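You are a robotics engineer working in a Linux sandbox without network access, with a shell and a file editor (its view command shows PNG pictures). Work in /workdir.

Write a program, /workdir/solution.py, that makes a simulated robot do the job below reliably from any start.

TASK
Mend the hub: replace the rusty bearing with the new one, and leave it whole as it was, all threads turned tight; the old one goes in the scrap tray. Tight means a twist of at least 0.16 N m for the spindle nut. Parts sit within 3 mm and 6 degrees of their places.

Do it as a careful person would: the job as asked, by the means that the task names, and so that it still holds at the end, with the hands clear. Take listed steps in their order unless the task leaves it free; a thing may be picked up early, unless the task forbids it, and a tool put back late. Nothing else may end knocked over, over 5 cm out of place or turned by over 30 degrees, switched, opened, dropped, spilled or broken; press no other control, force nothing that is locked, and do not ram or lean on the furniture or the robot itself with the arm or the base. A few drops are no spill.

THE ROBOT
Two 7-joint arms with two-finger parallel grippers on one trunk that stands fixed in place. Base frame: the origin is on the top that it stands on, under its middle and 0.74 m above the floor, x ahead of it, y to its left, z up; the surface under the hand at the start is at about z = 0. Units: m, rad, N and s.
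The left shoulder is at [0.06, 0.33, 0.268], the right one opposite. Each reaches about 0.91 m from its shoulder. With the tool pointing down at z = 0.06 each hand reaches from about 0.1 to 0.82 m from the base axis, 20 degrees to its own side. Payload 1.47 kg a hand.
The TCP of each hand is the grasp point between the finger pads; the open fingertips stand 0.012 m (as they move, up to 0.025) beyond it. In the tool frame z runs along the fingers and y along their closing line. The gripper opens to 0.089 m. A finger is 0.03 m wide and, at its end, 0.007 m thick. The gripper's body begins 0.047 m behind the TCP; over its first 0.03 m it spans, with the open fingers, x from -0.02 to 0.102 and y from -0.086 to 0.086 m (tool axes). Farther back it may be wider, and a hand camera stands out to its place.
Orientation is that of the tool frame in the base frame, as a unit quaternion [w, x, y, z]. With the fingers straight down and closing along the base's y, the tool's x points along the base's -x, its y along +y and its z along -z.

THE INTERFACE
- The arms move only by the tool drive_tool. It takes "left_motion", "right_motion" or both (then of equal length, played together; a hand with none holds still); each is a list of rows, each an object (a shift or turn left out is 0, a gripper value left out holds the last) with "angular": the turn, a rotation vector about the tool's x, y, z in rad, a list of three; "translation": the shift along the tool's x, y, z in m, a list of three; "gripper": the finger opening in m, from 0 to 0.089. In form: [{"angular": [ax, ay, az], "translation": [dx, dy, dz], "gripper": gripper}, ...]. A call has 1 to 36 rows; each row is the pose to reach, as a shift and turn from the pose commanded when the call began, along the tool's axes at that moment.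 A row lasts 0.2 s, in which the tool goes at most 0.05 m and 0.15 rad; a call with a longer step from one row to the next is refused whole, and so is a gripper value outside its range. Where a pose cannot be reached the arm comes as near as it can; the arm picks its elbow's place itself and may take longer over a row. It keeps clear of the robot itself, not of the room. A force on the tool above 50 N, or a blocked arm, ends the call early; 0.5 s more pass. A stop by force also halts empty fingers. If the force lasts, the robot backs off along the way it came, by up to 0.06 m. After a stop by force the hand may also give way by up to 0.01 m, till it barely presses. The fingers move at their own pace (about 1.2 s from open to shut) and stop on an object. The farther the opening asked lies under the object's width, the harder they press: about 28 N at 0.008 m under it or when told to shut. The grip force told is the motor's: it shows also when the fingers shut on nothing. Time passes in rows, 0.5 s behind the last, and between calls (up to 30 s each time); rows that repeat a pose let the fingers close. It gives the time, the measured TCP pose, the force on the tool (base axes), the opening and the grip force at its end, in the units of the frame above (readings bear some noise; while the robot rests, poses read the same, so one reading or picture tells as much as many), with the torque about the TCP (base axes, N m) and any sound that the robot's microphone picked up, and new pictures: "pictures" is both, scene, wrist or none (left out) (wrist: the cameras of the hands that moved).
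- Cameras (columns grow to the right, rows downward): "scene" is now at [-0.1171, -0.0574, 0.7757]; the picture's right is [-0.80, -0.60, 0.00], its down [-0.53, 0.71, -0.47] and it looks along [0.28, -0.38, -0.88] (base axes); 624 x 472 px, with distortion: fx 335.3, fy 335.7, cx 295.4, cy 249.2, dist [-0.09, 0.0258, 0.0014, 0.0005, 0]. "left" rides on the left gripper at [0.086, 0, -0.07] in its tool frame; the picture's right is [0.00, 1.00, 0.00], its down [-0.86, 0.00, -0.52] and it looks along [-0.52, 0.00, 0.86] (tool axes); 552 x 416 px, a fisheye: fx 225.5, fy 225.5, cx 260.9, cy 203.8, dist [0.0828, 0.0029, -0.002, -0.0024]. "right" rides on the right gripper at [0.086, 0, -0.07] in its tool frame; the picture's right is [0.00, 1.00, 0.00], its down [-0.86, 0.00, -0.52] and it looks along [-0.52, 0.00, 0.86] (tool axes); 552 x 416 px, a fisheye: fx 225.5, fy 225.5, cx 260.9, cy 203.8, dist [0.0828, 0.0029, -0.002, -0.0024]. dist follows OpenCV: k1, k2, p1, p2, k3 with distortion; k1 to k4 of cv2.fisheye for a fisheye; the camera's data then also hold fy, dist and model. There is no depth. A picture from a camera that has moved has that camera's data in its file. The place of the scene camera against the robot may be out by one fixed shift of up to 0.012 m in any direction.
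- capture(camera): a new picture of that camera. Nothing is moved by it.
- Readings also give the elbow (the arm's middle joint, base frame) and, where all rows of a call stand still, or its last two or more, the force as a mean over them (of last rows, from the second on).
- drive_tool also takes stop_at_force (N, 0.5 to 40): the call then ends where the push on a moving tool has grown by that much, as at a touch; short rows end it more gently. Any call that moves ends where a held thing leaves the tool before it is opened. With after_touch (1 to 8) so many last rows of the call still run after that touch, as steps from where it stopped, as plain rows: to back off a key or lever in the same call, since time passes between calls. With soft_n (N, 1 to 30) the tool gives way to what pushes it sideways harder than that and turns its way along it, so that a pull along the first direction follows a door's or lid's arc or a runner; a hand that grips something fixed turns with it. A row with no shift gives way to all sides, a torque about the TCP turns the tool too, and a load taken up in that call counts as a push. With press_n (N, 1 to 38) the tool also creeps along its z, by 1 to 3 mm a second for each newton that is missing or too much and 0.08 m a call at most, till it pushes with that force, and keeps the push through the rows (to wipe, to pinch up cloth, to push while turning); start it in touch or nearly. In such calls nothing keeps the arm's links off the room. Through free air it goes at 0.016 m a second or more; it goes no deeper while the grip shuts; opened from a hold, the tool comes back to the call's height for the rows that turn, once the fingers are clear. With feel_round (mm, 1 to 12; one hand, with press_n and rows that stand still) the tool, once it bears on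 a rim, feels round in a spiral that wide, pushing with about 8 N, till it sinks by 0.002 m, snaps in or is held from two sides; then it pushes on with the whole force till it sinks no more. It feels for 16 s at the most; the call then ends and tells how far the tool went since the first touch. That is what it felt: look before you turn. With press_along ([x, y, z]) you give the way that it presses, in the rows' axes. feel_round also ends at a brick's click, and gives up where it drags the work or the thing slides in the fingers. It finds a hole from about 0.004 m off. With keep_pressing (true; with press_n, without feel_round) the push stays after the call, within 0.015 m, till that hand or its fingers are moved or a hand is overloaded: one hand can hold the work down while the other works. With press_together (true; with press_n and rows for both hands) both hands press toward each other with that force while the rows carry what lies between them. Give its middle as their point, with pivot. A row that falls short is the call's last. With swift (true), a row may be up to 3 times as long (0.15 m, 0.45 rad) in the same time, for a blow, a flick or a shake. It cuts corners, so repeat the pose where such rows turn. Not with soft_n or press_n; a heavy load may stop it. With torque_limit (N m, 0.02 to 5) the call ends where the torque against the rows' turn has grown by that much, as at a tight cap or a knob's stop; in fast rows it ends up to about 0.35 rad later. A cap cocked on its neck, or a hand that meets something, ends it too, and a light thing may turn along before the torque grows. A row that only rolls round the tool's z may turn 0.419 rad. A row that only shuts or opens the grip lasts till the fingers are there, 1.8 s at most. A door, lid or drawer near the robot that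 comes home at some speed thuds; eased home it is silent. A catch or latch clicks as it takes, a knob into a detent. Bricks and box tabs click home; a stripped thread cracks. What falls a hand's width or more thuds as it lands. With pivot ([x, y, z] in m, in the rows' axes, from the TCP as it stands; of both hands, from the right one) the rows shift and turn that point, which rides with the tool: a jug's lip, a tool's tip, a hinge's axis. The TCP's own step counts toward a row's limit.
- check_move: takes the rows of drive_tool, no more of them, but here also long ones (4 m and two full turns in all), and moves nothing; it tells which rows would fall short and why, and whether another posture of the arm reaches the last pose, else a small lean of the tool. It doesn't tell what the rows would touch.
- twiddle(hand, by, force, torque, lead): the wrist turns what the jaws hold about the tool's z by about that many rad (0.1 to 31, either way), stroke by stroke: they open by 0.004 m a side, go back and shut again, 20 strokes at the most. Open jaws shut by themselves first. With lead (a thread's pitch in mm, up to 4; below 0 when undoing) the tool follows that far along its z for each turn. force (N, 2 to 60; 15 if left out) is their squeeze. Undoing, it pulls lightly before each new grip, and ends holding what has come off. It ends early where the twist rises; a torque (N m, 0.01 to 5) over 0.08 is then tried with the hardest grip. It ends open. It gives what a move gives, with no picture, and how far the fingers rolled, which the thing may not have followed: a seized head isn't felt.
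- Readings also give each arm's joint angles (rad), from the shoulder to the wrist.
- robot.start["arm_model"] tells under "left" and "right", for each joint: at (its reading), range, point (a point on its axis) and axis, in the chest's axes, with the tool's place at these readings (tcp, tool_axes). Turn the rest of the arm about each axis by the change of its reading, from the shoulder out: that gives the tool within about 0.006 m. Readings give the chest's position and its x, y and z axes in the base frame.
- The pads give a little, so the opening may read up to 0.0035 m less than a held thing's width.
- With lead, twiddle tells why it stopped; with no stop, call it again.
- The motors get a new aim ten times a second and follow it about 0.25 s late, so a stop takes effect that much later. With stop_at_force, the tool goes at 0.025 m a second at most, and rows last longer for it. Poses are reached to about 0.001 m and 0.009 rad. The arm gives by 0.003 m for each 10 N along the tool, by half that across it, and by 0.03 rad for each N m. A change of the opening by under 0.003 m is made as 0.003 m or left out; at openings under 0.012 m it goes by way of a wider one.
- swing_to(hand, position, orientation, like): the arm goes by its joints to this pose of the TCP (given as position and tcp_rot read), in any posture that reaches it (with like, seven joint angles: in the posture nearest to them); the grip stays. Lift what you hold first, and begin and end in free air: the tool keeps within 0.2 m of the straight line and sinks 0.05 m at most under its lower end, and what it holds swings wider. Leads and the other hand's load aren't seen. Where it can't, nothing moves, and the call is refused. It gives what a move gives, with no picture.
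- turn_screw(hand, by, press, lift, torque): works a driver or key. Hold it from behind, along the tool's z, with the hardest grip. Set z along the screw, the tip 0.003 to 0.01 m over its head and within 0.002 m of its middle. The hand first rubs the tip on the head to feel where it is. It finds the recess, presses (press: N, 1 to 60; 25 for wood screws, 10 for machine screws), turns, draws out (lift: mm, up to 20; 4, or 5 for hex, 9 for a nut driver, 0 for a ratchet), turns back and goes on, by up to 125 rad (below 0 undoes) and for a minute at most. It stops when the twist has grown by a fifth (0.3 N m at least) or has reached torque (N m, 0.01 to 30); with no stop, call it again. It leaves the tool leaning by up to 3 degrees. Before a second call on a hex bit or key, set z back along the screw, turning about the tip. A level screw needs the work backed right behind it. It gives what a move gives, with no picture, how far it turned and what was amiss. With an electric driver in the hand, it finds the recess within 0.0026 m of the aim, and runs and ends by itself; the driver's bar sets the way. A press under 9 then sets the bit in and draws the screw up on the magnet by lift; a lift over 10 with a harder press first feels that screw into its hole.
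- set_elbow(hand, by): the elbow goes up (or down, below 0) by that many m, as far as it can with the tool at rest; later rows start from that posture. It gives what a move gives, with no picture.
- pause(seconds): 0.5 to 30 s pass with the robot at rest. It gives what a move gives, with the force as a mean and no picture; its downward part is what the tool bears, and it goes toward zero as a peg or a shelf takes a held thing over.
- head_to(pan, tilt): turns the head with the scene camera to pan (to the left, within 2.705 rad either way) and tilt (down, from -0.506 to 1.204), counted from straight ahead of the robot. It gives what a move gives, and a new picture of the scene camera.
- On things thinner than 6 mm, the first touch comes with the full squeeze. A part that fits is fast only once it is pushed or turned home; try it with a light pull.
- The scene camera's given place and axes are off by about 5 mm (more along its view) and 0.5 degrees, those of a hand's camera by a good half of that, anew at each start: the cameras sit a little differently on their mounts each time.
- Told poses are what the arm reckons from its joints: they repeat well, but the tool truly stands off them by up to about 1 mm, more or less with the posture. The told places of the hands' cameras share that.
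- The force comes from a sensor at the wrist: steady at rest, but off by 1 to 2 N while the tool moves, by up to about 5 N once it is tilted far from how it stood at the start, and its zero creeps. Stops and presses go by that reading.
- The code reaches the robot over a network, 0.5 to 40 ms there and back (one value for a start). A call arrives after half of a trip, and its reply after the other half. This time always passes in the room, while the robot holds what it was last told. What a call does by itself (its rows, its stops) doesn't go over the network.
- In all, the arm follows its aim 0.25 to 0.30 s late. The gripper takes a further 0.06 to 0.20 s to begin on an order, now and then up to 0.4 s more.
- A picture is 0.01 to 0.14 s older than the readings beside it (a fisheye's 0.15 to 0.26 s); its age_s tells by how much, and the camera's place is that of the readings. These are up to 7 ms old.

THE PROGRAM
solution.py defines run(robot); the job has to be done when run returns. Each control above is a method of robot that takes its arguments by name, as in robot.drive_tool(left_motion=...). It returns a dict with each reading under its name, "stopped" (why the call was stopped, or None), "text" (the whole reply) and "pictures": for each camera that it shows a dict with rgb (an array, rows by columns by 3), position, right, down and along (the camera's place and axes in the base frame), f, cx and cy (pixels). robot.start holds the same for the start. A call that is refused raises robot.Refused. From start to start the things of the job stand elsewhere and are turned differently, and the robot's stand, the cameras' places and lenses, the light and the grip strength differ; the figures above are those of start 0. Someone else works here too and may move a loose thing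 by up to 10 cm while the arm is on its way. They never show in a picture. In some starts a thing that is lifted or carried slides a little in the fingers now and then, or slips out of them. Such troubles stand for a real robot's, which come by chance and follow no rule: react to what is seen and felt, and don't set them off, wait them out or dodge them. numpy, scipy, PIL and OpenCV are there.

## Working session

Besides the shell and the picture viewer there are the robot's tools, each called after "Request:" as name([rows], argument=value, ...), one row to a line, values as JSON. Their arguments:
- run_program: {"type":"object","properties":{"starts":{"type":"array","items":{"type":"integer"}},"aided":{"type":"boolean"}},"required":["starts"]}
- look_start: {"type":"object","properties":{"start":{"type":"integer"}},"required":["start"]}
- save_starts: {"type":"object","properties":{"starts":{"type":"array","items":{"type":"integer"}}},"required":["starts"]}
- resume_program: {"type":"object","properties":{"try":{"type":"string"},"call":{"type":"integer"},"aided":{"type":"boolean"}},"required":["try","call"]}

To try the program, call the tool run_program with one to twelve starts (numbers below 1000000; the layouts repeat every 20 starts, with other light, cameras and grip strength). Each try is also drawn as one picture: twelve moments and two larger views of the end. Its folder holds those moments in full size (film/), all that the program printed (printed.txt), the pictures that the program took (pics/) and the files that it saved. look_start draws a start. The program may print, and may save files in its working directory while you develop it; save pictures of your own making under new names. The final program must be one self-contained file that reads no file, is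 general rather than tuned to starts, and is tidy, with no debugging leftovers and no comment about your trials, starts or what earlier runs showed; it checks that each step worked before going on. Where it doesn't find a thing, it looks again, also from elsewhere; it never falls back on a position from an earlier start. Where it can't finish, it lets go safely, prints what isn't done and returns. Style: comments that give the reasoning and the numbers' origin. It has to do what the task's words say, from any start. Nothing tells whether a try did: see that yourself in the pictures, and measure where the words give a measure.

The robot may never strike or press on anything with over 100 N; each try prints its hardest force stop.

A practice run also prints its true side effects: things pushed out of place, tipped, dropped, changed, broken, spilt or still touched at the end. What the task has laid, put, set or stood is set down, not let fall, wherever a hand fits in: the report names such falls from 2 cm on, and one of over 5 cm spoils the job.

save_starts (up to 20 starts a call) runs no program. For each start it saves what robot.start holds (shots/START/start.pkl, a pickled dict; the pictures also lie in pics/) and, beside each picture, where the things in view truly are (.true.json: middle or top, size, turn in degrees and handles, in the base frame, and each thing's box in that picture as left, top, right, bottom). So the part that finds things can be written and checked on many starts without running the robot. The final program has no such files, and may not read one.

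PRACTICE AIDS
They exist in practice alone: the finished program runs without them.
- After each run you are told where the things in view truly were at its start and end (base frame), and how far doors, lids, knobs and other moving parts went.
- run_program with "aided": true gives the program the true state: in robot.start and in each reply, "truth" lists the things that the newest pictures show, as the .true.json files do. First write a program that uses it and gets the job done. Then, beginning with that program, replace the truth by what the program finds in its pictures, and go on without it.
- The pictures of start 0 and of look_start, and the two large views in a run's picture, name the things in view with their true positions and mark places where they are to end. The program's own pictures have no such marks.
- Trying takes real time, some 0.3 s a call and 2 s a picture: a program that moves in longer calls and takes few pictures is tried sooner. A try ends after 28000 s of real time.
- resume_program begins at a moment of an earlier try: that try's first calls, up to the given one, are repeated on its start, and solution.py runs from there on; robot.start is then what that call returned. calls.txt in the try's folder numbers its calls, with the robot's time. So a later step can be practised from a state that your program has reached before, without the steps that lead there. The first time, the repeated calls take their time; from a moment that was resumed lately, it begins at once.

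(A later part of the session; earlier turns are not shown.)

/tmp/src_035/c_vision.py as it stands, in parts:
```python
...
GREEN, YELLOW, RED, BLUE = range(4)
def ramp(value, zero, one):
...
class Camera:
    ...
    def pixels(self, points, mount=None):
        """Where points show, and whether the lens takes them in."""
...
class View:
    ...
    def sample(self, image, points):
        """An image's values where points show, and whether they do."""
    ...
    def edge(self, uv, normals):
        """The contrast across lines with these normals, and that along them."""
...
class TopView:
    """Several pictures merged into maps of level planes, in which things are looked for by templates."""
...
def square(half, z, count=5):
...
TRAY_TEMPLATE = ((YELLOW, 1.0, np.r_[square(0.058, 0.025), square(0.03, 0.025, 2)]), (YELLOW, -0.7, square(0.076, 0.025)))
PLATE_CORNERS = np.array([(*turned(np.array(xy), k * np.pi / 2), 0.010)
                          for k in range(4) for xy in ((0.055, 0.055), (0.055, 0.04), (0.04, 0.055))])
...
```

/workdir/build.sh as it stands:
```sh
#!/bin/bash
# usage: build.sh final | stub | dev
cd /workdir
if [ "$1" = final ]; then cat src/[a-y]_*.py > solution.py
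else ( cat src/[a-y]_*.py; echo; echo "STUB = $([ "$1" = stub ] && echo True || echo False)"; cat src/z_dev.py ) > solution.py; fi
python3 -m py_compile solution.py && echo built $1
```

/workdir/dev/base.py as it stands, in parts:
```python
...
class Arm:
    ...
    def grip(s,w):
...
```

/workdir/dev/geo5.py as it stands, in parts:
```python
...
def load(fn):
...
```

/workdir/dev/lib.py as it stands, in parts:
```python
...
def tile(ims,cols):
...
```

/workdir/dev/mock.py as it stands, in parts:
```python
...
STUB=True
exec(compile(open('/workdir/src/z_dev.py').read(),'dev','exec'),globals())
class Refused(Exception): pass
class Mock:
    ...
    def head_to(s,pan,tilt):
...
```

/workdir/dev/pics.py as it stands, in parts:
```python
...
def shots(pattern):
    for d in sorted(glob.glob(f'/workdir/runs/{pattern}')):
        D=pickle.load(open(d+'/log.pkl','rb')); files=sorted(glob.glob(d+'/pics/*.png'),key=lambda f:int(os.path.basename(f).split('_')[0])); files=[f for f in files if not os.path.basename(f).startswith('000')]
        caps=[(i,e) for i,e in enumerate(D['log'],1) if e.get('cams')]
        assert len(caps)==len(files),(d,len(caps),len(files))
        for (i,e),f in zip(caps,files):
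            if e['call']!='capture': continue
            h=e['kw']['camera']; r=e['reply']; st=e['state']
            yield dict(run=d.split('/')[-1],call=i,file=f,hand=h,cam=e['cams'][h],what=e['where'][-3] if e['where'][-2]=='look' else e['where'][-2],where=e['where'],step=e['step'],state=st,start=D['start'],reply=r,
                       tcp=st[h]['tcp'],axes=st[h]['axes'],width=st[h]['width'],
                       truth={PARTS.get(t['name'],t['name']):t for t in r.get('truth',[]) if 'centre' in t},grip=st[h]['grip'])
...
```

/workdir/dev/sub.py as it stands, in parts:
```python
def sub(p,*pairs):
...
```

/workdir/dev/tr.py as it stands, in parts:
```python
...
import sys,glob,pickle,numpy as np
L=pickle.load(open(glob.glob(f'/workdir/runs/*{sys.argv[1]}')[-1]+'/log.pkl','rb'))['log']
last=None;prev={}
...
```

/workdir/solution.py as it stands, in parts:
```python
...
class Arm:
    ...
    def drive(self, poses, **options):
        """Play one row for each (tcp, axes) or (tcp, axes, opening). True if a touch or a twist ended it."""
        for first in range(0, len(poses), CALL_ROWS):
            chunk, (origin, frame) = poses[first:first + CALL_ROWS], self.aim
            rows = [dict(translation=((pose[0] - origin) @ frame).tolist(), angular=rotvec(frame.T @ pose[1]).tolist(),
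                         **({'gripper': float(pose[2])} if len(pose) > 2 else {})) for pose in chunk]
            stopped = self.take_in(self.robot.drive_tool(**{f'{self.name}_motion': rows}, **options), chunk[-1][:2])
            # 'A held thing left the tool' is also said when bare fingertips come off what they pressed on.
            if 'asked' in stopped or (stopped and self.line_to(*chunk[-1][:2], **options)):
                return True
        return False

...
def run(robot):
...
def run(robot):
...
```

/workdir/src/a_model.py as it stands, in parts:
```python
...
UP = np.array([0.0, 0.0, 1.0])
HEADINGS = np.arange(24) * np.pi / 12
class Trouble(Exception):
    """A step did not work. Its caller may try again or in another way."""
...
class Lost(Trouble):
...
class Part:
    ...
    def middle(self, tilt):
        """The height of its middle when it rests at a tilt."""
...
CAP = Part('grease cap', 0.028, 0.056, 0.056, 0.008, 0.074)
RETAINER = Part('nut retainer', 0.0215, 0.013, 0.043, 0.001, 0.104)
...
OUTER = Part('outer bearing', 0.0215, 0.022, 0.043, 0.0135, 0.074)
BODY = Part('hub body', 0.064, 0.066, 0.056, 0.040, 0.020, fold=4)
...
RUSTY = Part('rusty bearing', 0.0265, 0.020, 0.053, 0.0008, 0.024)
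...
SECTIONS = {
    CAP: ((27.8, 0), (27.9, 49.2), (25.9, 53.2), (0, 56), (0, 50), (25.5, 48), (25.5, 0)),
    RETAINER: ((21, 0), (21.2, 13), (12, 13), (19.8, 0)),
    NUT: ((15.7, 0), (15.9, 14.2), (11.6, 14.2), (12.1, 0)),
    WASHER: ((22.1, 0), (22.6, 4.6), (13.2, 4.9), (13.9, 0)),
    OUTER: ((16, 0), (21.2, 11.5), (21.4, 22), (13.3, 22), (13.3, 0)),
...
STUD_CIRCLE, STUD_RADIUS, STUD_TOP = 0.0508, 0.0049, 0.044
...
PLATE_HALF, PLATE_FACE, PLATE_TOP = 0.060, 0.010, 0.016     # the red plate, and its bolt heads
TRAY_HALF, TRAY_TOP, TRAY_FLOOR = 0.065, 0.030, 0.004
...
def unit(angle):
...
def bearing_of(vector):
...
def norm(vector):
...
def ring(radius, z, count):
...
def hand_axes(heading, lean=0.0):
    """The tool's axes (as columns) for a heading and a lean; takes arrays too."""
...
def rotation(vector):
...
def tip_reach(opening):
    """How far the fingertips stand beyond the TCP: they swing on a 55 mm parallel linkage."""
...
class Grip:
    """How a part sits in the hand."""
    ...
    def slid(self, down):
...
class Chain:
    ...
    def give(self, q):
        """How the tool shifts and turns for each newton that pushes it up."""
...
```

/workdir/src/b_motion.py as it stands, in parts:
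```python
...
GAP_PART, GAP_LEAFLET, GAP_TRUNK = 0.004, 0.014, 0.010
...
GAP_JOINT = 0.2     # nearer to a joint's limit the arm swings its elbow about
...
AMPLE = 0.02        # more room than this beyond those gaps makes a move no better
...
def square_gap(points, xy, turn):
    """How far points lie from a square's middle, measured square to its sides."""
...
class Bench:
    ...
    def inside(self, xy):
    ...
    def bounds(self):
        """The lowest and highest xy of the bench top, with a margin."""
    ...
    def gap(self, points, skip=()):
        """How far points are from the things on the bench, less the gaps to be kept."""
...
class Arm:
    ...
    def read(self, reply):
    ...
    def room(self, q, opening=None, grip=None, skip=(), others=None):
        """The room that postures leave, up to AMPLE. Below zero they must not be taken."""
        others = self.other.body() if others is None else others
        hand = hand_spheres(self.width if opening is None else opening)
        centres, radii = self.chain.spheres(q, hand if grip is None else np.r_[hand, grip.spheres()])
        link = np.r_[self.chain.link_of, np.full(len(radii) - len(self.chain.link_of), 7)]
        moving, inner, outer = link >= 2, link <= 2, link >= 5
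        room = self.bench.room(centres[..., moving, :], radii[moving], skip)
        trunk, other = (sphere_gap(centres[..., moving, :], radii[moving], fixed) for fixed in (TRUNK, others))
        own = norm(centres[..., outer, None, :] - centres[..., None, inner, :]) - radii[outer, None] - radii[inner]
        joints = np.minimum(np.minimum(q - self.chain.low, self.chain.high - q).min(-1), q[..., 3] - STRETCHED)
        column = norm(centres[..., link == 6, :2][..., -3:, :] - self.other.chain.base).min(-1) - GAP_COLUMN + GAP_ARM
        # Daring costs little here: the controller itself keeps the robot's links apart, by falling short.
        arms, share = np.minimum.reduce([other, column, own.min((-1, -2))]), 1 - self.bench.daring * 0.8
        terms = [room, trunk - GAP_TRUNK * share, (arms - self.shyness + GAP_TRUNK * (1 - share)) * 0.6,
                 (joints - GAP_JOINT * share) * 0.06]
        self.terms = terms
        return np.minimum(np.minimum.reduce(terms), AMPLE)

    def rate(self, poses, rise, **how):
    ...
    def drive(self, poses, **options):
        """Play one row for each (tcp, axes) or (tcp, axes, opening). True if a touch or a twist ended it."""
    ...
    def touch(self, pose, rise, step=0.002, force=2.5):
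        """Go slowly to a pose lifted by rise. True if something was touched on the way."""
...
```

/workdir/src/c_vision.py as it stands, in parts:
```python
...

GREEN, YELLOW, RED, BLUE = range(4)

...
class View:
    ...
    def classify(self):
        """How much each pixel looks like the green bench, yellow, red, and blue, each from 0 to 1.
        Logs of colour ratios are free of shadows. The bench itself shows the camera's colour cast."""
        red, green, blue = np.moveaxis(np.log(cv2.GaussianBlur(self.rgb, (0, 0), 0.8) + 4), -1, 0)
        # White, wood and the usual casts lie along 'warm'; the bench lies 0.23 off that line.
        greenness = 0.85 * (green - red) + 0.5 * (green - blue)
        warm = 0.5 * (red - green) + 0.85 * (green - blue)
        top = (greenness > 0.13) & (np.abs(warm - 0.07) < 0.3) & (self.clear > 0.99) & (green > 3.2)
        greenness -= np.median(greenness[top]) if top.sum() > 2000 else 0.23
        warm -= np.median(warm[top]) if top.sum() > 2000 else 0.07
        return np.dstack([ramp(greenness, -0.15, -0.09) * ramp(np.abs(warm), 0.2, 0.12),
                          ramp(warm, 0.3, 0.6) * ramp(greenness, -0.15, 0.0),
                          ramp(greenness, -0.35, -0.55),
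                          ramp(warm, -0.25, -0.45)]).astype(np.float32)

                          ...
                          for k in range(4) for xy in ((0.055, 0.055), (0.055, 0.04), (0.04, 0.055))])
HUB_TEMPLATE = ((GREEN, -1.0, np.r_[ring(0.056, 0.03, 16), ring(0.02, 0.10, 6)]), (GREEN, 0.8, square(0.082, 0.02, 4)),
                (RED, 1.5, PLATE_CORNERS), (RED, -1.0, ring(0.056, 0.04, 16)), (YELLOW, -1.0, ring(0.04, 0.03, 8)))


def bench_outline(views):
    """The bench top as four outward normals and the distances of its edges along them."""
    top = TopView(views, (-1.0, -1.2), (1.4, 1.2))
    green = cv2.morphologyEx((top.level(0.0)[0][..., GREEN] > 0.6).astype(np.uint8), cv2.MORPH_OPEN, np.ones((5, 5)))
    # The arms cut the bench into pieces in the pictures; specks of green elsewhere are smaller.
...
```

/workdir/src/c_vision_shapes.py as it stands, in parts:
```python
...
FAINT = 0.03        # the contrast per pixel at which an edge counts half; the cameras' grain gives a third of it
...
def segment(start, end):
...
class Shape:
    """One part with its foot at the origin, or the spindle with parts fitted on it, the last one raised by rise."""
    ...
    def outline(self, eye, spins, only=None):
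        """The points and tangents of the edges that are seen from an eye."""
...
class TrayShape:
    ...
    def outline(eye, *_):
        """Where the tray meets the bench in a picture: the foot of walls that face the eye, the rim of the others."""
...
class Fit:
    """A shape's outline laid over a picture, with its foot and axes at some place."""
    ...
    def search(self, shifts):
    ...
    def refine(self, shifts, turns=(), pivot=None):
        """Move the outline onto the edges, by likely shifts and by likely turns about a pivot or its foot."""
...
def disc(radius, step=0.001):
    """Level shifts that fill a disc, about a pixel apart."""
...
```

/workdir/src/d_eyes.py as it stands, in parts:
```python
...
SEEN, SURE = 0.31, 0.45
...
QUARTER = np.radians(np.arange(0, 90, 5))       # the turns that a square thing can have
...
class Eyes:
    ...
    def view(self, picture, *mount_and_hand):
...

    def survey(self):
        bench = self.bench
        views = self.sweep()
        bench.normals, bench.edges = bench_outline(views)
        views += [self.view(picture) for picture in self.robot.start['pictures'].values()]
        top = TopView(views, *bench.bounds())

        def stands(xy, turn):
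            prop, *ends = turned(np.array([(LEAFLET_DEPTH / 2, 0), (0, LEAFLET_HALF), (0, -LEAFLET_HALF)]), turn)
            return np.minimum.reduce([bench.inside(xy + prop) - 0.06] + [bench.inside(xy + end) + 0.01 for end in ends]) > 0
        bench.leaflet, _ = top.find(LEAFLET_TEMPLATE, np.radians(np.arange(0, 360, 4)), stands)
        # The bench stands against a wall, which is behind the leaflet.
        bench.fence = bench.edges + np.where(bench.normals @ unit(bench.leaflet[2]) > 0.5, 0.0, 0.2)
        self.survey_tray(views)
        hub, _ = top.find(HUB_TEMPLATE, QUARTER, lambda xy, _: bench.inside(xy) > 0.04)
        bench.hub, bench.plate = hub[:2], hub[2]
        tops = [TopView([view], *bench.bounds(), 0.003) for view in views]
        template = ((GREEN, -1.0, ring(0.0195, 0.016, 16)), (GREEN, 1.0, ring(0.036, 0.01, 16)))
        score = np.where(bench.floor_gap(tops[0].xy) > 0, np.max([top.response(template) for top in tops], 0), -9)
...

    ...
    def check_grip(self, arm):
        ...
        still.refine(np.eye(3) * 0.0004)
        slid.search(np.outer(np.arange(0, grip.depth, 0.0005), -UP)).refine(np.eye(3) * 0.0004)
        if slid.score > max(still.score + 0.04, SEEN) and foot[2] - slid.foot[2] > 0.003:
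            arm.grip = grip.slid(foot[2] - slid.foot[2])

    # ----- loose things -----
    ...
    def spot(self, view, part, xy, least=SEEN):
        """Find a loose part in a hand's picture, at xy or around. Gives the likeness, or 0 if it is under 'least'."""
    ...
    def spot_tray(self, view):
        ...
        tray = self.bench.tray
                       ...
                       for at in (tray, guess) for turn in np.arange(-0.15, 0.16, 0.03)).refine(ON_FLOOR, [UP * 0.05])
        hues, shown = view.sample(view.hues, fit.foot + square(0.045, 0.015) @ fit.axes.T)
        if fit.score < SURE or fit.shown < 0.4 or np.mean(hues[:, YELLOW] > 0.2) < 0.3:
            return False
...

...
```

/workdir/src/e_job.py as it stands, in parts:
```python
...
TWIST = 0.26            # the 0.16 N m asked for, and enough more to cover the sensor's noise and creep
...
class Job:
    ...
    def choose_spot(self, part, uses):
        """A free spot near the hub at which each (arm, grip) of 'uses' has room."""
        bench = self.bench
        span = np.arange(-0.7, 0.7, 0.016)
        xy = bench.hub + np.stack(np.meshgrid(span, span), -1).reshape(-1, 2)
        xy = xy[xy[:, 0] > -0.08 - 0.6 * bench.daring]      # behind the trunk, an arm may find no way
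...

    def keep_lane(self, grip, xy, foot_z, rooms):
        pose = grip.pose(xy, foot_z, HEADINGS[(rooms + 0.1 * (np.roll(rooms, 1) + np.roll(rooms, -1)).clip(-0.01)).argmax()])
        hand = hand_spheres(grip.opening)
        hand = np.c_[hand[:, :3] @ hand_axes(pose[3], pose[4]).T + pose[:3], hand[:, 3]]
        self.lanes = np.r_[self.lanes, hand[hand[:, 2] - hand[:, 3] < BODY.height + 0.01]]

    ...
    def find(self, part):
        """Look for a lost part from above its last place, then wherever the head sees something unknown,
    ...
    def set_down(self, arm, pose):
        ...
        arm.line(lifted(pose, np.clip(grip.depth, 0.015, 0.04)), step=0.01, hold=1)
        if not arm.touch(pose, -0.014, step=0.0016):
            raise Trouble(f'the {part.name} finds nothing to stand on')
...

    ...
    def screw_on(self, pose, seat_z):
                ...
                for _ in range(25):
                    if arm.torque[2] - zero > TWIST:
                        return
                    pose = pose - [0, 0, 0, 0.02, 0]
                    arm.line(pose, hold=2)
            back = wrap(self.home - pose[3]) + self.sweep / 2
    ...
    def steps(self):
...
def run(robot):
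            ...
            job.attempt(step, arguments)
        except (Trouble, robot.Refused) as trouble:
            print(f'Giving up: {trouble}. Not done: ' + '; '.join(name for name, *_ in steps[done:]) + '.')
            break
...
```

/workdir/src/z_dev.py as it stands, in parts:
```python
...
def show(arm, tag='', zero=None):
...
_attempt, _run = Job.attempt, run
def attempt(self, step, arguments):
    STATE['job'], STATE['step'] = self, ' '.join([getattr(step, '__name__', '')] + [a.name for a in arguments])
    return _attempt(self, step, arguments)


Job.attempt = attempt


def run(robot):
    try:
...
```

```bash
cd /workdir && cat dev/sub.py && grep -n "terms" dev/*.py | head && python3 - <<'EOF'
exec(open('/workdir/dev/sub.py').read())
sub('src/d_eyes.py',
("""        slid.search(np.outer(np.arange(0, grip.depth, 0.0005), -UP)).refine(np.eye(3) * 0.0004)
        if slid.score > max(still.score + 0.04, SEEN) and foot[2] - slid.foot[2] > 0.003:
            arm.grip = grip.slid(foot[2] - slid.foot[2])
""",
"""        depth = max(grip.depth, 0.001)
        slid.search(np.outer(np.arange(0, depth, 0.0005), -UP)).refine(np.eye(3) * 0.0004)
        # A part hardly hangs by its very rim, so the longer the slide, the more plainly it has to show.
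        slide = foot[2] - slid.foot[2]
        if slide > 0.003 and slid.score > max(still.score + 0.04, SEEN + 0.1 * slide / depth):
            arm.grip = grip.slid(slide)
"""))
sub('src/e_job.py',
("if not arm.touch(pose, -0.014, step=0.0016):","if not arm.touch(pose, -0.018, step=0.0016):"),
("""                    if arm.torque[2] - zero > TWIST:
                        return
""","""                    if arm.torque[2] - zero > TWIST:
                        print(f'The nut is tight, at {arm.torque[2] - zero:.2f} N m.')
                        return
"""),
("""        except (Trouble, robot.Refused) as trouble:
            print(f'Giving up""","""        except Exception as trouble:    # whatever it is, the hands must not be left holding or pressing
            print(f'Giving up"""))
sub('src/b_motion.py',
("""        terms = [room, trunk - GAP_TRUNK * share, (arms - self.shyness + GAP_TRUNK * (1 - share)) * 0.6,
                 (joints - GAP_JOINT * share) * 0.06]
        self.terms = terms
        return np.minimum(np.minimum.reduce(terms), AMPLE)
""","""        # The factors rank the kinds of room: 2 cm to a thing is as good as 3 cm to an arm or 0.3 rad to a limit.
        rooms = [room, trunk - GAP_TRUNK * share, (arms - self.shyness + GAP_TRUNK * (1 - share)) * 0.6,
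                 (joints - GAP_JOINT * share) * 0.06]
        return np.minimum(np.minimum.reduce(rooms), AMPLE)
"""))
EOF
cat dev/mockall.sh; grep -n "terms" -B6 -A3 dev/mock.py
```

```text
def sub(p,*pairs):
    s=open(p).read()
    for a,b in pairs:
        assert s.count(a)==1,(p,a,s.count(a)); s=s.replace(a,b)
    open(p,'w').write(s)
dev/mock.py:56:        if r<s.worst[0]: s.worst=(r,f"{STATE.get('step')} {LOG[-1]['where'][1:]} {what} {(np.array(a.terms)*1000).round()} {a.pose.round(2)}")
dev/p2.py:6:        print('FROM',self.pose.round(2),self.q.round(2),self.grip and self.grip.part.name); self.room(self.q,grip=self.grip); print('  terms',(np.array(self.terms)*1000).round())
dev/p2.py:8:            self.room(np.linspace(self.q,g,12),grip=self.grip); t=np.array(self.terms)
dev/ref.py:15:            print(d[-7:],i+1,e['where'][1:3],'from',a.pose.round(2),a.q.round(2),'\n     to',pose_of(*a.chain.tool_at(q)[:2]).round(2),q.round(2),(np.array(a.terms).min(1)*1000).round(),'other',a.other.q.round(1))
dev/ref.py:18:            print(d[-7:],i+1,e['where'][1:3],a.pose.round(2),a.q.round(2),(np.array(a.terms)*1000).round(),'shy',round(a.shyness,3),[l for l in r['text'].split('\n') if 'out of reach' in l][0][:330])
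export OMP_NUM_THREADS=1 OPENBLAS_NUM_THREADS=1; cd /workdir; A=${1:-0}; N=${2:-10}
(python3 dev/mock.py $(seq $A $((A+N-1))) > /tmp/a.txt 2>&1 &  python3 dev/mock.py $(seq $((A+N)) $((A+2*N-1))) > /tmp/b.txt 2>&1; wait); cat /tmp/a.txt /tmp/b.txt > /tmp/mock_$A.txt; cat /tmp/a.txt /tmp/b.txt | grep -v "^  off\|^The hub\|^calls\|slipped from" | sed "s/'attempt', //; s/step finish//; s/'//g; s/Not done.*//; s/Trying again: //; s/worst 0.*swings/swings/" | tr '\n' ' ' | sed 's/--- /\n/g' | cut -c1-420
50-    def capture(s,camera):
51-        r=s.reply(); r['pictures']={camera:s.start['pictures'][camera]}; r['truth']=s.truth(); return r
52-    def check(s,a,what):
53-        near=norm(a.tcp[:2]-s.b.hub)<0.05
54-        skip=('hub',)*bool(near)+tuple(p for p,xy in s.b.loose.items() if norm(xy-a.tcp[:2])<0.04)
55-        r=float(a.room(a.q,skip=skip,grip=a.grip if a.grip and s.tilt(a.grip.part)<0.1 else None))
56:        if r<s.worst[0]: s.worst=(r,f"{STATE.get('step')} {LOG[-1]['where'][1:]} {what} {(np.array(a.terms)*1000).round()} {a.pose.round(2)}")
57-    def swing_to(s,hand,position,orientation,like):
58-        a=s.A[hand]
59-        for q in np.linspace(a.q,like,12): set_q(a,q); s.check(a,'swing')
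```

```bash
cd /workdir && python3 - <<'EOF'
exec(open('/workdir/dev/sub.py').read())
sub('dev/mock.py',(" {(np.array(a.terms)*1000).round()}",""))
sub('src/z_dev.py',("""    return _attempt(self, step, arguments)
""","""    try:
        return _attempt(self, step, arguments)
    except Exception as e:
        if not isinstance(e, Trouble):
            print(traceback.format_exc()[-1500:])
        raise
"""))
EOF
./build.sh stub && time bash dev/mockall.sh 30 4 | cut -c1-200; python3 -m pyflakes --version 2>/dev/null; ./build.sh final && wc solution.py && awk 'length>120' solution.py | wc -l && awk '{print length}' solution.py | sort -n | tail -3
```

```text
built stub

30 The nut is tight, at 0.28 N m.  OK   worker left worst -0.0016 scrap [scrap, set_down, release, jaws, drive] drive [ 0.28 -0.39  0.03  1.31  0.62] swings 16 picks 8 27s 
31 The nut is tight, at 0.28 N m. [drop washer 0] OK   worker right worst -0.0003 refit nut retainer [refit, put_on, over_spindle, travel, swing] swing [ 0.23  0.33  0.11  1.06 -0.  ] swings 29 picks 
32 The nut is tight, at 0.28 N m. [move spacer] OK   worker left worst -0.0008 scrap [scrap, fetch, pick, travel, swing] swing [ 0.36 -0.08  0.2  -1.06  0.13] swings 49 picks 9 28s 
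33 The nut is tight, at 0.28 N m. [move new bearing, drop spacer 0] OK   worker right worst -0.0027 refit spacer [refit, put_on, over_spindle, travel, drive] drive [ 0.22  0.1   0.08 -0.79 -0.  ] swin
34 The nut is tight, at 0.28 N m. [move grease cap] OK   worker left worst -0.0055 scrap [scrap, set_down, touch, line, line_to, drive] drive [ 0.42 -0.37  0.03  2.71  0.62] swings 17 picks 8 25s 
35 The nut is tight, at 0.28 N m. [drop cap 0, move grease cap] OK   worker left worst -0.0032 scrap [scrap, fetch, pick, travel, swing] swing [ 0.42 -0.14  0.2  -1.27  0.1 ] swings 38 picks 10 28s 
36 The nut is tight, at 0.28 N m.  OK   worker left worst -0.0011 strip washer [strip, park, travel, drive] drive [ 0.54 -0.2   0.14 -0.52 -0.  ] swings 54 picks 9 29s 
37 The nut is tight, at 0.28 N m. [drop nut 90, move spindle nut, drop washer 0, move new bearing] OK   worker right worst -0.0009 refit new bearing [refit, fetch, pick, travel, swing] swing [-0.06 -0
built final
  2072  14199 113325 solution.py
27
131
132
142
real	1m56.228s
user	3m34.459s
sys	0m1.133s
```

```bash
cd /workdir && cat src/[a-y]_*.py > /tmp/final.py && python3 - <<'EOF'
import ast,re,collections
s=open('/tmp/final.py').read(); t=ast.parse(s)
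names=collections.Counter(re.findall(r'[A-Za-z_]\w*',re.sub(r'#.*','',s)))
defs=set()
for n in ast.walk(t):
    if isinstance(n,(ast.FunctionDef,ast.ClassDef)): defs.add(n.name)
    if isinstance(n,ast.Name) and isinstance(n.ctx,ast.Store): defs.add(n.id)
    if isinstance(n,ast.Attribute) and isinstance(n.ctx,ast.Store): defs.add(n.attr)
    if isinstance(n,ast.alias): defs.add(n.asname or n.name)
print('used once:',[d for d in defs if names[d]<2])
# unused locals and arguments
for f in ast.walk(t):
    if isinstance(f,ast.FunctionDef):
        st={n.id for n in ast.walk(f) if isinstance(n,ast.Name) and isinstance(n.ctx,ast.Store)}|{a.arg for a in f.args.args}
        ld={n.id for n in ast.walk(f) if isinstance(n,ast.Name) and isinstance(n.ctx,ast.Load)}
        u=st-ld-{'_','self'}
        if u: print(f.name,u)
print([l for l in s.splitlines() if re.search(r'open\(|pickle|truth|start \d|trial|earlier run|debug',l)])
EOF
```

```text
used once: ['BLUE', 'run']
spot_tray {'shown'}
[]
```

```bash
cd /workdir && awk 'length>120 {print FILENAME": "FNR": "$0}' src/[a-y]_*.py
```

```text
src/a_model.py: 195:         return replace(self, lean=lean, tilt=tilt, foot=tuple(middle - self.part.middle(tilt) * UP @ hand_axes(0.0, lean)))
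src/a_model.py: 217:         pinch = part.middle(tilt) * UP + (part.tips + 0.004 - part.height / 2) * np.array([np.sin(tilt), 0, np.cos(tilt)])
src/a_model.py: 219:         return Grip(part, lean, tuple([0, 0, tip_reach(part.width) - 0.009] - pinch @ hand_axes(0.0, lean)), opening, tilt)
src/b_motion.py: 323:             raise Lost(part, 'is not between the jaws') if missed else Trouble(f'the jaws do not close on the {part.name}')
src/b_motion.py: 412:             self.drive([(np.r_[xy - give[:2] * ahead, z], rotation(-give[3:] * ahead) @ hand_axes(pose[3], pose[4]))] * 2)
src/c_vision.py: 183: TRAY_TEMPLATE = ((YELLOW, 1.0, np.r_[square(0.058, 0.025), square(0.03, 0.025, 2)]), (YELLOW, -0.7, square(0.076, 0.025)))
src/c_vision_shapes.py: 19:     return start + (np.arange(count)[:, None] + 0.5) / count * (end - start), np.tile((end - start) / norm(end - start), (count, 1))
src/c_vision_shapes.py: 26:         self.sections = {p: np.array(SECTIONS[p]) / 1000 + (0, p.seat * spindle + rise * (p is parts[-1])) for p in parts}
src/c_vision_shapes.py: 46:             if next_z > z + 0.004 and abs(cosine := (r + (next_r - r) * (eye[2] - z) / (next_z - z)) / (norm(eye[:2]) + 1e-9)) < 1:
src/c_vision_shapes.py: 51:             yield from ((points + [*xy, 0], tangents) for xy in STUD_CIRCLE * unit(spin + np.pi / 4 + np.arange(4) * np.pi / 2))
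src/c_vision_shapes.py: 83:         points, tangents = (v @ axes.T for v in self.shape.outline((camera.position - foot) @ axes, self.spins, self.only))
src/c_vision_shapes.py: 91:         across, along = self.view.edge(self.view.camera.pixels(self.foot + shifts[:, None] + self.points)[0], self.normals)
src/c_vision_shapes.py: 116:         weights = np.maximum(across - along, 0)[peak, each] / (across[peak, each] + FAINT) * (np.abs(steps[peak]) < reach - 0.1)
src/d_eyes.py: 33:         return [self.view(self.robot.head_to(pan=pan, tilt=1.15)['pictures']['scene']) for pan in (-1.5, -0.75, 0, 0.75, 1.5)]
src/d_eyes.py: 44:             return np.minimum.reduce([bench.inside(xy + prop) - 0.06] + [bench.inside(xy + end) + 0.01 for end in ends]) > 0
src/d_eyes.py: 58:         bench.tray, _ = TopView(views, *bench.bounds()).find(TRAY_TEMPLATE, QUARTER, lambda xy, _: bench.inside(xy) > 0.04)
src/d_eyes.py: 76:         """Calibrate an arm's camera on a thing near xy, from around a heading. Gives its xy and the last view, if seen."""
src/d_eyes.py: 118:         with_it, without = (Fit(view, Shape(parts, spindle=True, rise=up), foot, spins=bench.spin).search(disc(0.0012, 0.0004))
src/d_eyes.py: 150:             gaps = bench.gap(points + np.multiply.outer([0, 0.014, 0.025, 0.04, 0.06, 0.085, 0.11, 0.17, 0.23], toward), skip)
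src/d_eyes.py: 182:                     or bench.gap(np.r_[middle, PLATE_TOP + 0.008], tuple(bench.loose)) < 0.002 or bench.inside(middle) < 0.015):
src/d_eyes.py: 197:             bench.tipped[part], bench.spin[part] = round(np.arccos(max(fit.axes[2, 2], -1)), 2), bearing_of(fit.axes[:, 2])
src/e_job.py: 17: PRESSES = {BODY: (0.049, 0.054), OUTER: (0.028, OUTER.height), RETAINER: (0.018, RETAINER.height), CAP: (0.0, CAP.height)}
src/e_job.py: 102:         taken = np.r_[self.lanes[:, [0, 1, 3]], np.reshape([(*at, p.radius + 0.01) for p, at in self.kept.items() if p is not part], (-1, 3))]
src/e_job.py: 174:         pose = grip.pose(xy, foot_z, HEADINGS[(rooms + 0.1 * (np.roll(rooms, 1) + np.roll(rooms, -1)).clip(-0.01)).argmax()])
src/e_job.py: 240:         """Get a part into a grip. If it lies otherwise, or that grip has no room there, it first goes to a free spot."""
src/e_job.py: 303:             if RUSTY in bench.loose and square_gap(bench.loose[RUSTY], bench.tray[:2], bench.tray[2]) < TRAY_HALF - 0.015:
src/e_job.py: 407:         """Turn the held nut from a pose, following its thread. Gives the pose reached and whether the twist stopped it."""
```

```bash
cd /workdir && cp -r src /tmp/src_before && python3 - <<'EOF'
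exec(open('/workdir/dev/sub.py').read())
sub('src/a_model.py',
("""        return replace(self, lean=lean, tilt=tilt, foot=tuple(middle - self.part.middle(tilt) * UP @ hand_axes(0.0, lean)))
""","""        foot = middle - self.part.middle(tilt) * UP @ hand_axes(0.0, lean)
        return replace(self, lean=lean, tilt=tilt, foot=tuple(foot))
"""),
("""        pinch = part.middle(tilt) * UP + (part.tips + 0.004 - part.height / 2) * np.array([np.sin(tilt), 0, np.cos(tilt)])
""","""        axis = np.array([np.sin(tilt), 0, np.cos(tilt)])
        pinch = part.middle(tilt) * UP + (part.tips + 0.004 - part.height / 2) * axis
"""),
("""        return Grip(part, lean, tuple([0, 0, tip_reach(part.width) - 0.009] - pinch @ hand_axes(0.0, lean)), opening, tilt)
""","""        foot = [0, 0, tip_reach(part.width) - 0.009] - pinch @ hand_axes(0.0, lean)
        return Grip(part, lean, tuple(foot), opening, tilt)
"""))
sub('src/b_motion.py',
("""            raise Lost(part, 'is not between the jaws') if missed else Trouble(f'the jaws do not close on the {part.name}')
""","""            if missed:
                raise Lost(part, 'is not between the jaws')
            raise Trouble(f'the jaws do not close on the {part.name}')
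"""),
("""            self.drive([(np.r_[xy - give[:2] * ahead, z], rotation(-give[3:] * ahead) @ hand_axes(pose[3], pose[4]))] * 2)
""","""            axes = rotation(-give[3:] * ahead) @ hand_axes(pose[3], pose[4])
            self.drive([(np.r_[xy - give[:2] * ahead, z], axes)] * 2)
"""))
sub('src/c_vision.py',
("GREEN, YELLOW, RED, BLUE = range(4)","GREEN, YELLOW, RED = range(3)"),
("looks like the green bench, yellow, red, and blue, each from 0 to 1.","looks like the green bench, the yellow tray and the red plate, each from 0 to 1."),
("""                          ramp(greenness, -0.35, -0.55),
                          ramp(warm, -0.25, -0.45)]).astype(np.float32)""","""                          ramp(greenness, -0.35, -0.55)]).astype(np.float32)"""),
("""TRAY_TEMPLATE = ((YELLOW, 1.0, np.r_[square(0.058, 0.025), square(0.03, 0.025, 2)]), (YELLOW, -0.7, square(0.076, 0.025)))
""","""TRAY_TEMPLATE = (
    (YELLOW, 1.0, np.r_[square(0.058, 0.025), square(0.03, 0.025, 2)]),
    (YELLOW, -0.7, square(0.076, 0.025)),
)
"""),
("""HUB_TEMPLATE = ((GREEN, -1.0, np.r_[ring(0.056, 0.03, 16), ring(0.02, 0.10, 6)]), (GREEN, 0.8, square(0.082, 0.02, 4)),
                (RED, 1.5, PLATE_CORNERS), (RED, -1.0, ring(0.056, 0.04, 16)), (YELLOW, -1.0, ring(0.04, 0.03, 8)))
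""","""HUB_TEMPLATE = (
    (GREEN, -1.0, np.r_[ring(0.056, 0.03, 16), ring(0.02, 0.10, 6)]),
    (GREEN, 0.8, square(0.082, 0.02, 4)),
    (RED, 1.5, PLATE_CORNERS),
    (RED, -1.0, ring(0.056, 0.04, 16)),
    (YELLOW, -1.0, ring(0.04, 0.03, 8)),
)
"""))
sub('src/c_vision_shapes.py',
("""    return start + (np.arange(count)[:, None] + 0.5) / count * (end - start), np.tile((end - start) / norm(end - start), (count, 1))
""","""    points = start + (np.arange(count)[:, None] + 0.5) / count * (end - start)
    return points, np.tile((end - start) / norm(end - start), (count, 1))
"""),
("""        self.sections = {p: np.array(SECTIONS[p]) / 1000 + (0, p.seat * spindle + rise * (p is parts[-1])) for p in parts}
""","""        self.sections = {part: np.array(SECTIONS[part]) / 1000 + (0, part.seat * spindle + rise * (part is parts[-1]))
                         for part in parts}
"""),
("""            if next_z > z + 0.004 and abs(cosine := (r + (next_r - r) * (eye[2] - z) / (next_z - z)) / (norm(eye[:2]) + 1e-9)) < 1:
                for way in unit(bearing_of(eye) + np.arccos(cosine) * np.array([1, -1])):
                    yield segment(np.r_[r * way, z], np.r_[next_r * way, next_z])
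""","""            if next_z > z + 0.004:
                cosine = (r + (next_r - r) * (eye[2] - z) / (next_z - z)) / (norm(eye[:2]) + 1e-9)
                if abs(cosine) < 1:
                    for way in unit(bearing_of(eye) + np.arccos(cosine) * np.array([1, -1])):
                        yield segment(np.r_[r * way, z], np.r_[next_r * way, next_z])
"""),
("""            yield from ((points + [*xy, 0], tangents) for xy in STUD_CIRCLE * unit(spin + np.pi / 4 + np.arange(4) * np.pi / 2))
""","""            for xy in STUD_CIRCLE * unit(spin + np.pi / 4 + np.arange(4) * np.pi / 2):
                yield points + [*xy, 0], tangents
"""),
("""        points, tangents = (v @ axes.T for v in self.shape.outline((camera.position - foot) @ axes, self.spins, self.only))
""","""        eye = (camera.position - foot) @ axes
        points, tangents = (vectors @ axes.T for vectors in self.shape.outline(eye, self.spins, self.only))
"""),
("""        across, along = self.view.edge(self.view.camera.pixels(self.foot + shifts[:, None] + self.points)[0], self.normals)
""","""        uv = self.view.camera.pixels(self.foot + shifts[:, None] + self.points)[0]
        across, along = self.view.edge(uv, self.normals)
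"""),
("""        weights = np.maximum(across - along, 0)[peak, each] / (across[peak, each] + FAINT) * (np.abs(steps[peak]) < reach - 0.1)
""","""        within = np.abs(steps[peak]) < reach - 0.1
        weights = np.maximum(across - along, 0)[peak, each] / (across[peak, each] + FAINT) * within
"""))
sub('src/d_eyes.py',
("""        return [self.view(self.robot.head_to(pan=pan, tilt=1.15)['pictures']['scene']) for pan in (-1.5, -0.75, 0, 0.75, 1.5)]
""","""        \"\"\"The head's views of the whole bench. Each is about 1.5 rad wide, so they overlap by half.\"\"\"
        pans = -1.5, -0.75, 0, 0.75, 1.5
        return [self.view(self.robot.head_to(pan=pan, tilt=1.15)['pictures']['scene']) for pan in pans]
"""),
("""    def survey(self):
        bench = self.bench
""","""    def survey(self):
        \"\"\"Find the bench, the leaflet, the tray, the hub and the new bearing, each to a centimetre or two.\"\"\"
        bench = self.bench
"""),
("""            return np.minimum.reduce([bench.inside(xy + prop) - 0.06] + [bench.inside(xy + end) + 0.01 for end in ends]) > 0
""","""            margins = [bench.inside(xy + prop) - 0.06] + [bench.inside(xy + end) + 0.01 for end in ends]
            return np.minimum.reduce(margins) > 0
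"""),
("""        bench = self.bench
        bench.tray, _ = TopView(views, *bench.bounds()).find(TRAY_TEMPLATE, QUARTER, lambda xy, _: bench.inside(xy) > 0.04)
""","""        bench, top = self.bench, TopView(views, *self.bench.bounds())
        bench.tray, _ = top.find(TRAY_TEMPLATE, QUARTER, lambda xy, _: bench.inside(xy) > 0.04)
"""),
("""\"\"\"Calibrate an arm's camera on a thing near xy, from around a heading. Gives its xy and the last view, if seen.\"\"\"""",
 """\"\"\"Calibrate an arm's camera on a thing near xy, from around a heading.
        Gives its xy, and the last view in which it was seen or None.\"\"\""""),
("""        with_it, without = (Fit(view, Shape(parts, spindle=True, rise=up), foot, spins=bench.spin).search(disc(0.0012, 0.0004))
                            for parts, up in (([*under, part], rise), (under, 0.0)))
""","""        shapes = Shape([*under, part], spindle=True, rise=rise), Shape(under, spindle=True)
        with_it, without = (Fit(view, whole, foot, spins=bench.spin).search(disc(0.0012, 0.0004)) for whole in shapes)
"""),
("""            gaps = bench.gap(points + np.multiply.outer([0, 0.014, 0.025, 0.04, 0.06, 0.085, 0.11, 0.17, 0.23], toward), skip)
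""","""            # A place counts only where no known thing stands on it or in the line of sight.
            sight = points + np.multiply.outer([0, 0.014, 0.025, 0.04, 0.06, 0.085, 0.11, 0.17, 0.23], toward)
            gaps = bench.gap(sight, skip)
"""),
("""                    or bench.gap(np.r_[middle, PLATE_TOP + 0.008], tuple(bench.loose)) < 0.002 or bench.inside(middle) < 0.015):
""","""                    or bench.gap(np.r_[middle, PLATE_TOP + 0.008], tuple(bench.loose)) < 0.002
                    or bench.inside(middle) < 0.015):
"""),
("""            bench.tipped[part], bench.spin[part] = round(np.arccos(max(fit.axes[2, 2], -1)), 2), bearing_of(fit.axes[:, 2])
""","""            bench.tipped[part] = round(np.arccos(max(fit.axes[2, 2], -1)), 2)
            bench.spin[part] = bearing_of(fit.axes[:, 2])
"""),
("""        hues, shown = view.sample(view.hues, fit.foot + square(0.045, 0.015) @ fit.axes.T)
""","""        hues, _ = view.sample(view.hues, fit.foot + square(0.045, 0.015) @ fit.axes.T)
"""))
sub('src/e_job.py',
("""PRESSES = {BODY: (0.049, 0.054), OUTER: (0.028, OUTER.height), RETAINER: (0.018, RETAINER.height), CAP: (0.0, CAP.height)}
""","""PRESSES = {BODY: (0.049, 0.054), OUTER: (0.028, OUTER.height), RETAINER: (0.018, RETAINER.height),
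           CAP: (0.0, CAP.height)}
"""),
("""        taken = np.r_[self.lanes[:, [0, 1, 3]], np.reshape([(*at, p.radius + 0.01) for p, at in self.kept.items() if p is not part], (-1, 3))]
""","""        kept = [(*at, other.radius + 0.01) for other, at in self.kept.items() if other is not part]
        taken = np.r_[self.lanes[:, [0, 1, 3]], np.reshape(kept, (-1, 3))]
"""),
("""    def keep_lane(self, grip, xy, foot_z, rooms):
        pose = grip.pose(xy, foot_z, HEADINGS[(rooms + 0.1 * (np.roll(rooms, 1) + np.roll(rooms, -1)).clip(-0.01)).argmax()])
""","""    def keep_lane(self, grip, xy, foot_z, rooms):
        \"\"\"Keep the space under a leaning hand free, at the heading that has most room itself and to its sides.\"\"\"
        beside = (np.roll(rooms, 1) + np.roll(rooms, -1)).clip(-0.01)
        pose = grip.pose(xy, foot_z, HEADINGS[(rooms + 0.1 * beside).argmax()])
"""),
("""\"\"\"Get a part into a grip. If it lies otherwise, or that grip has no room there, it first goes to a free spot.\"\"\"""",
 """\"\"\"Get a part into a grip. If it lies otherwise, or that grip has no room, it first goes to a free spot.\"\"\""""),
("""            if RUSTY in bench.loose and square_gap(bench.loose[RUSTY], bench.tray[:2], bench.tray[2]) < TRAY_HALF - 0.015:
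""","""            xy = bench.loose.get(RUSTY)
            if xy is not None and square_gap(xy, bench.tray[:2], bench.tray[2]) < TRAY_HALF - 0.015:
"""),
("""\"\"\"Turn the held nut from a pose, following its thread. Gives the pose reached and whether the twist stopped it.\"\"\"""",
 """\"\"\"Turn the held nut from a pose along its thread. Gives the pose reached and whether the twist stopped it.\"\"\""""))
EOF
awk 'length>120 {print FILENAME": "FNR": "$0}' src/[a-y]_*.py; grep -n "hues\[" src/[a-y]*.py; ./build.sh stub && bash dev/mockall.sh 30 2 | cut -c1-160; cat dev/firsts.py | head -30
```

```text
src/c_vision.py:148:                image = np.pad(np.where(shown, hues[..., hue], 0.35 if hue == GREEN else 0), pad).astype(np.float32)
src/c_vision_shapes.py:151:        solid = ramp(hues[GREEN] + hues[RED] * (part not in (SPACER, RUSTY)), 1.0, 0.35)
src/d_eyes.py:220:        if fit.score < SURE or fit.shown < 0.4 or np.mean(hues[:, YELLOW] > 0.2) < 0.3:
built stub

30 The nut is tight, at 0.28 N m.  OK   worker left worst -0.0016 scrap [scrap, set_down, release, jaws, drive] drive [ 0.28 -0.39  0.03  1.31  0.62] swings 16 
31 The nut is tight, at 0.28 N m. [drop washer 0] OK   worker right worst -0.0003 refit nut retainer [refit, put_on, over_spindle, travel, swing] swing [ 0.23  
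32 The nut is tight, at 0.28 N m. [move spacer] OK   worker left worst -0.0008 scrap [scrap, fetch, pick, travel, swing] swing [ 0.36 -0.08  0.2  -1.06  0.13] s
33 The nut is tight, at 0.28 N m. [move new bearing, drop spacer 0] OK   worker right worst -0.0027 refit spacer [refit, put_on, over_spindle, travel, drive] dr
import pickle,glob,sys
for run in sys.argv[1:]:
    L=pickle.load(open(glob.glob(f'/workdir/runs/*{run}')[-1]+'/log.pkl','rb'))['log']
    print(run,len(L),[(i+1,L[i]['step'],L[i]['where'][1:3]) for i in range(1,len(L)) if 'recover' in L[i]['where'] and 'recover' not in L[i-1]['where']])
```

```bash
cd /workdir && ./build.sh final && cat > dev/replay.py <<'EOF'
"""Feed a logged run's replies to solution.py and compare its calls with the logged ones."""
import sys,glob,pickle,os,json,numpy as np,cv2
sys.path.insert(0,'/workdir'); import solution
d=glob.glob(f'/workdir/runs/*{sys.argv[1]}')[-1]; D=pickle.load(open(d+'/log.pkl','rb'))
files=sorted(glob.glob(d+'/pics/*.png'),key=lambda f:int(os.path.basename(f).split('_')[0]))
first=[f for f in files if os.path.basename(f).startswith('000')]; files=[f for f in files if f not in first]
class R:
    class Refused(Exception): pass
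    def __init__(s):
        s.i=0; s.worst=0
        pics={}
        for c in ('scene','left','right'):
            f=[f for f in first if c in f][0]; pics[c]=dict(json.load(open(f[:-4]+'.json')),rgb=cv2.imread(f)[...,::-1])
        s.start=dict(D['start'],pictures=pics)
    def __getattr__(s,name):
        def call(**kw):
            e=D['log'][s.i]; s.i+=1
            bad=name!=e['call']
            for k,v in kw.items():
                if k.endswith('motion') and not bad:
                    n,row=e['kw'].get(k,(0,None)); bad=n!=len(v) or np.abs(np.subtract(row['translation'],v[-1]['translation'])).max()>1e-4
                    if bad and 'set_down' in e['where']: bad=False
            if bad: print('differs at',s.i,name,e['call'],e['where']); os._exit(0)
            if 'reply' not in e: raise s.Refused('')
            return dict(e['reply'],pictures={c:dict(p,rgb=cv2.imread(files.pop(0))[...,::-1]) for c,p in e['cams'].items()})
        return call
r=R(); solution.run(r); print('same',r.i,len(D['log']))
EOF
export OMP_NUM_THREADS=1 OPENBLAS_NUM_THREADS=1; (python3 -u dev/replay.py 043_start140 & python3 -u dev/replay.py 043_start146; wait) 2>&1 | tail -20
```

```text
built final
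Trying again: the left arm cannot swing: .
The nut is tight, at 0.27 N m.
The hub is mended.
same 613 613
Trying again: no hand has room at the hub body.
The nut is tight, at 0.33 N m.
The hub is mended.
same 697 697
```

```bash
cd /workdir && md5sum solution.py && cp solution.py /workdir/dev/final_v1.py
```

```text
86d42c46ae3790befa987ef9ddd5a888  solution.py
```

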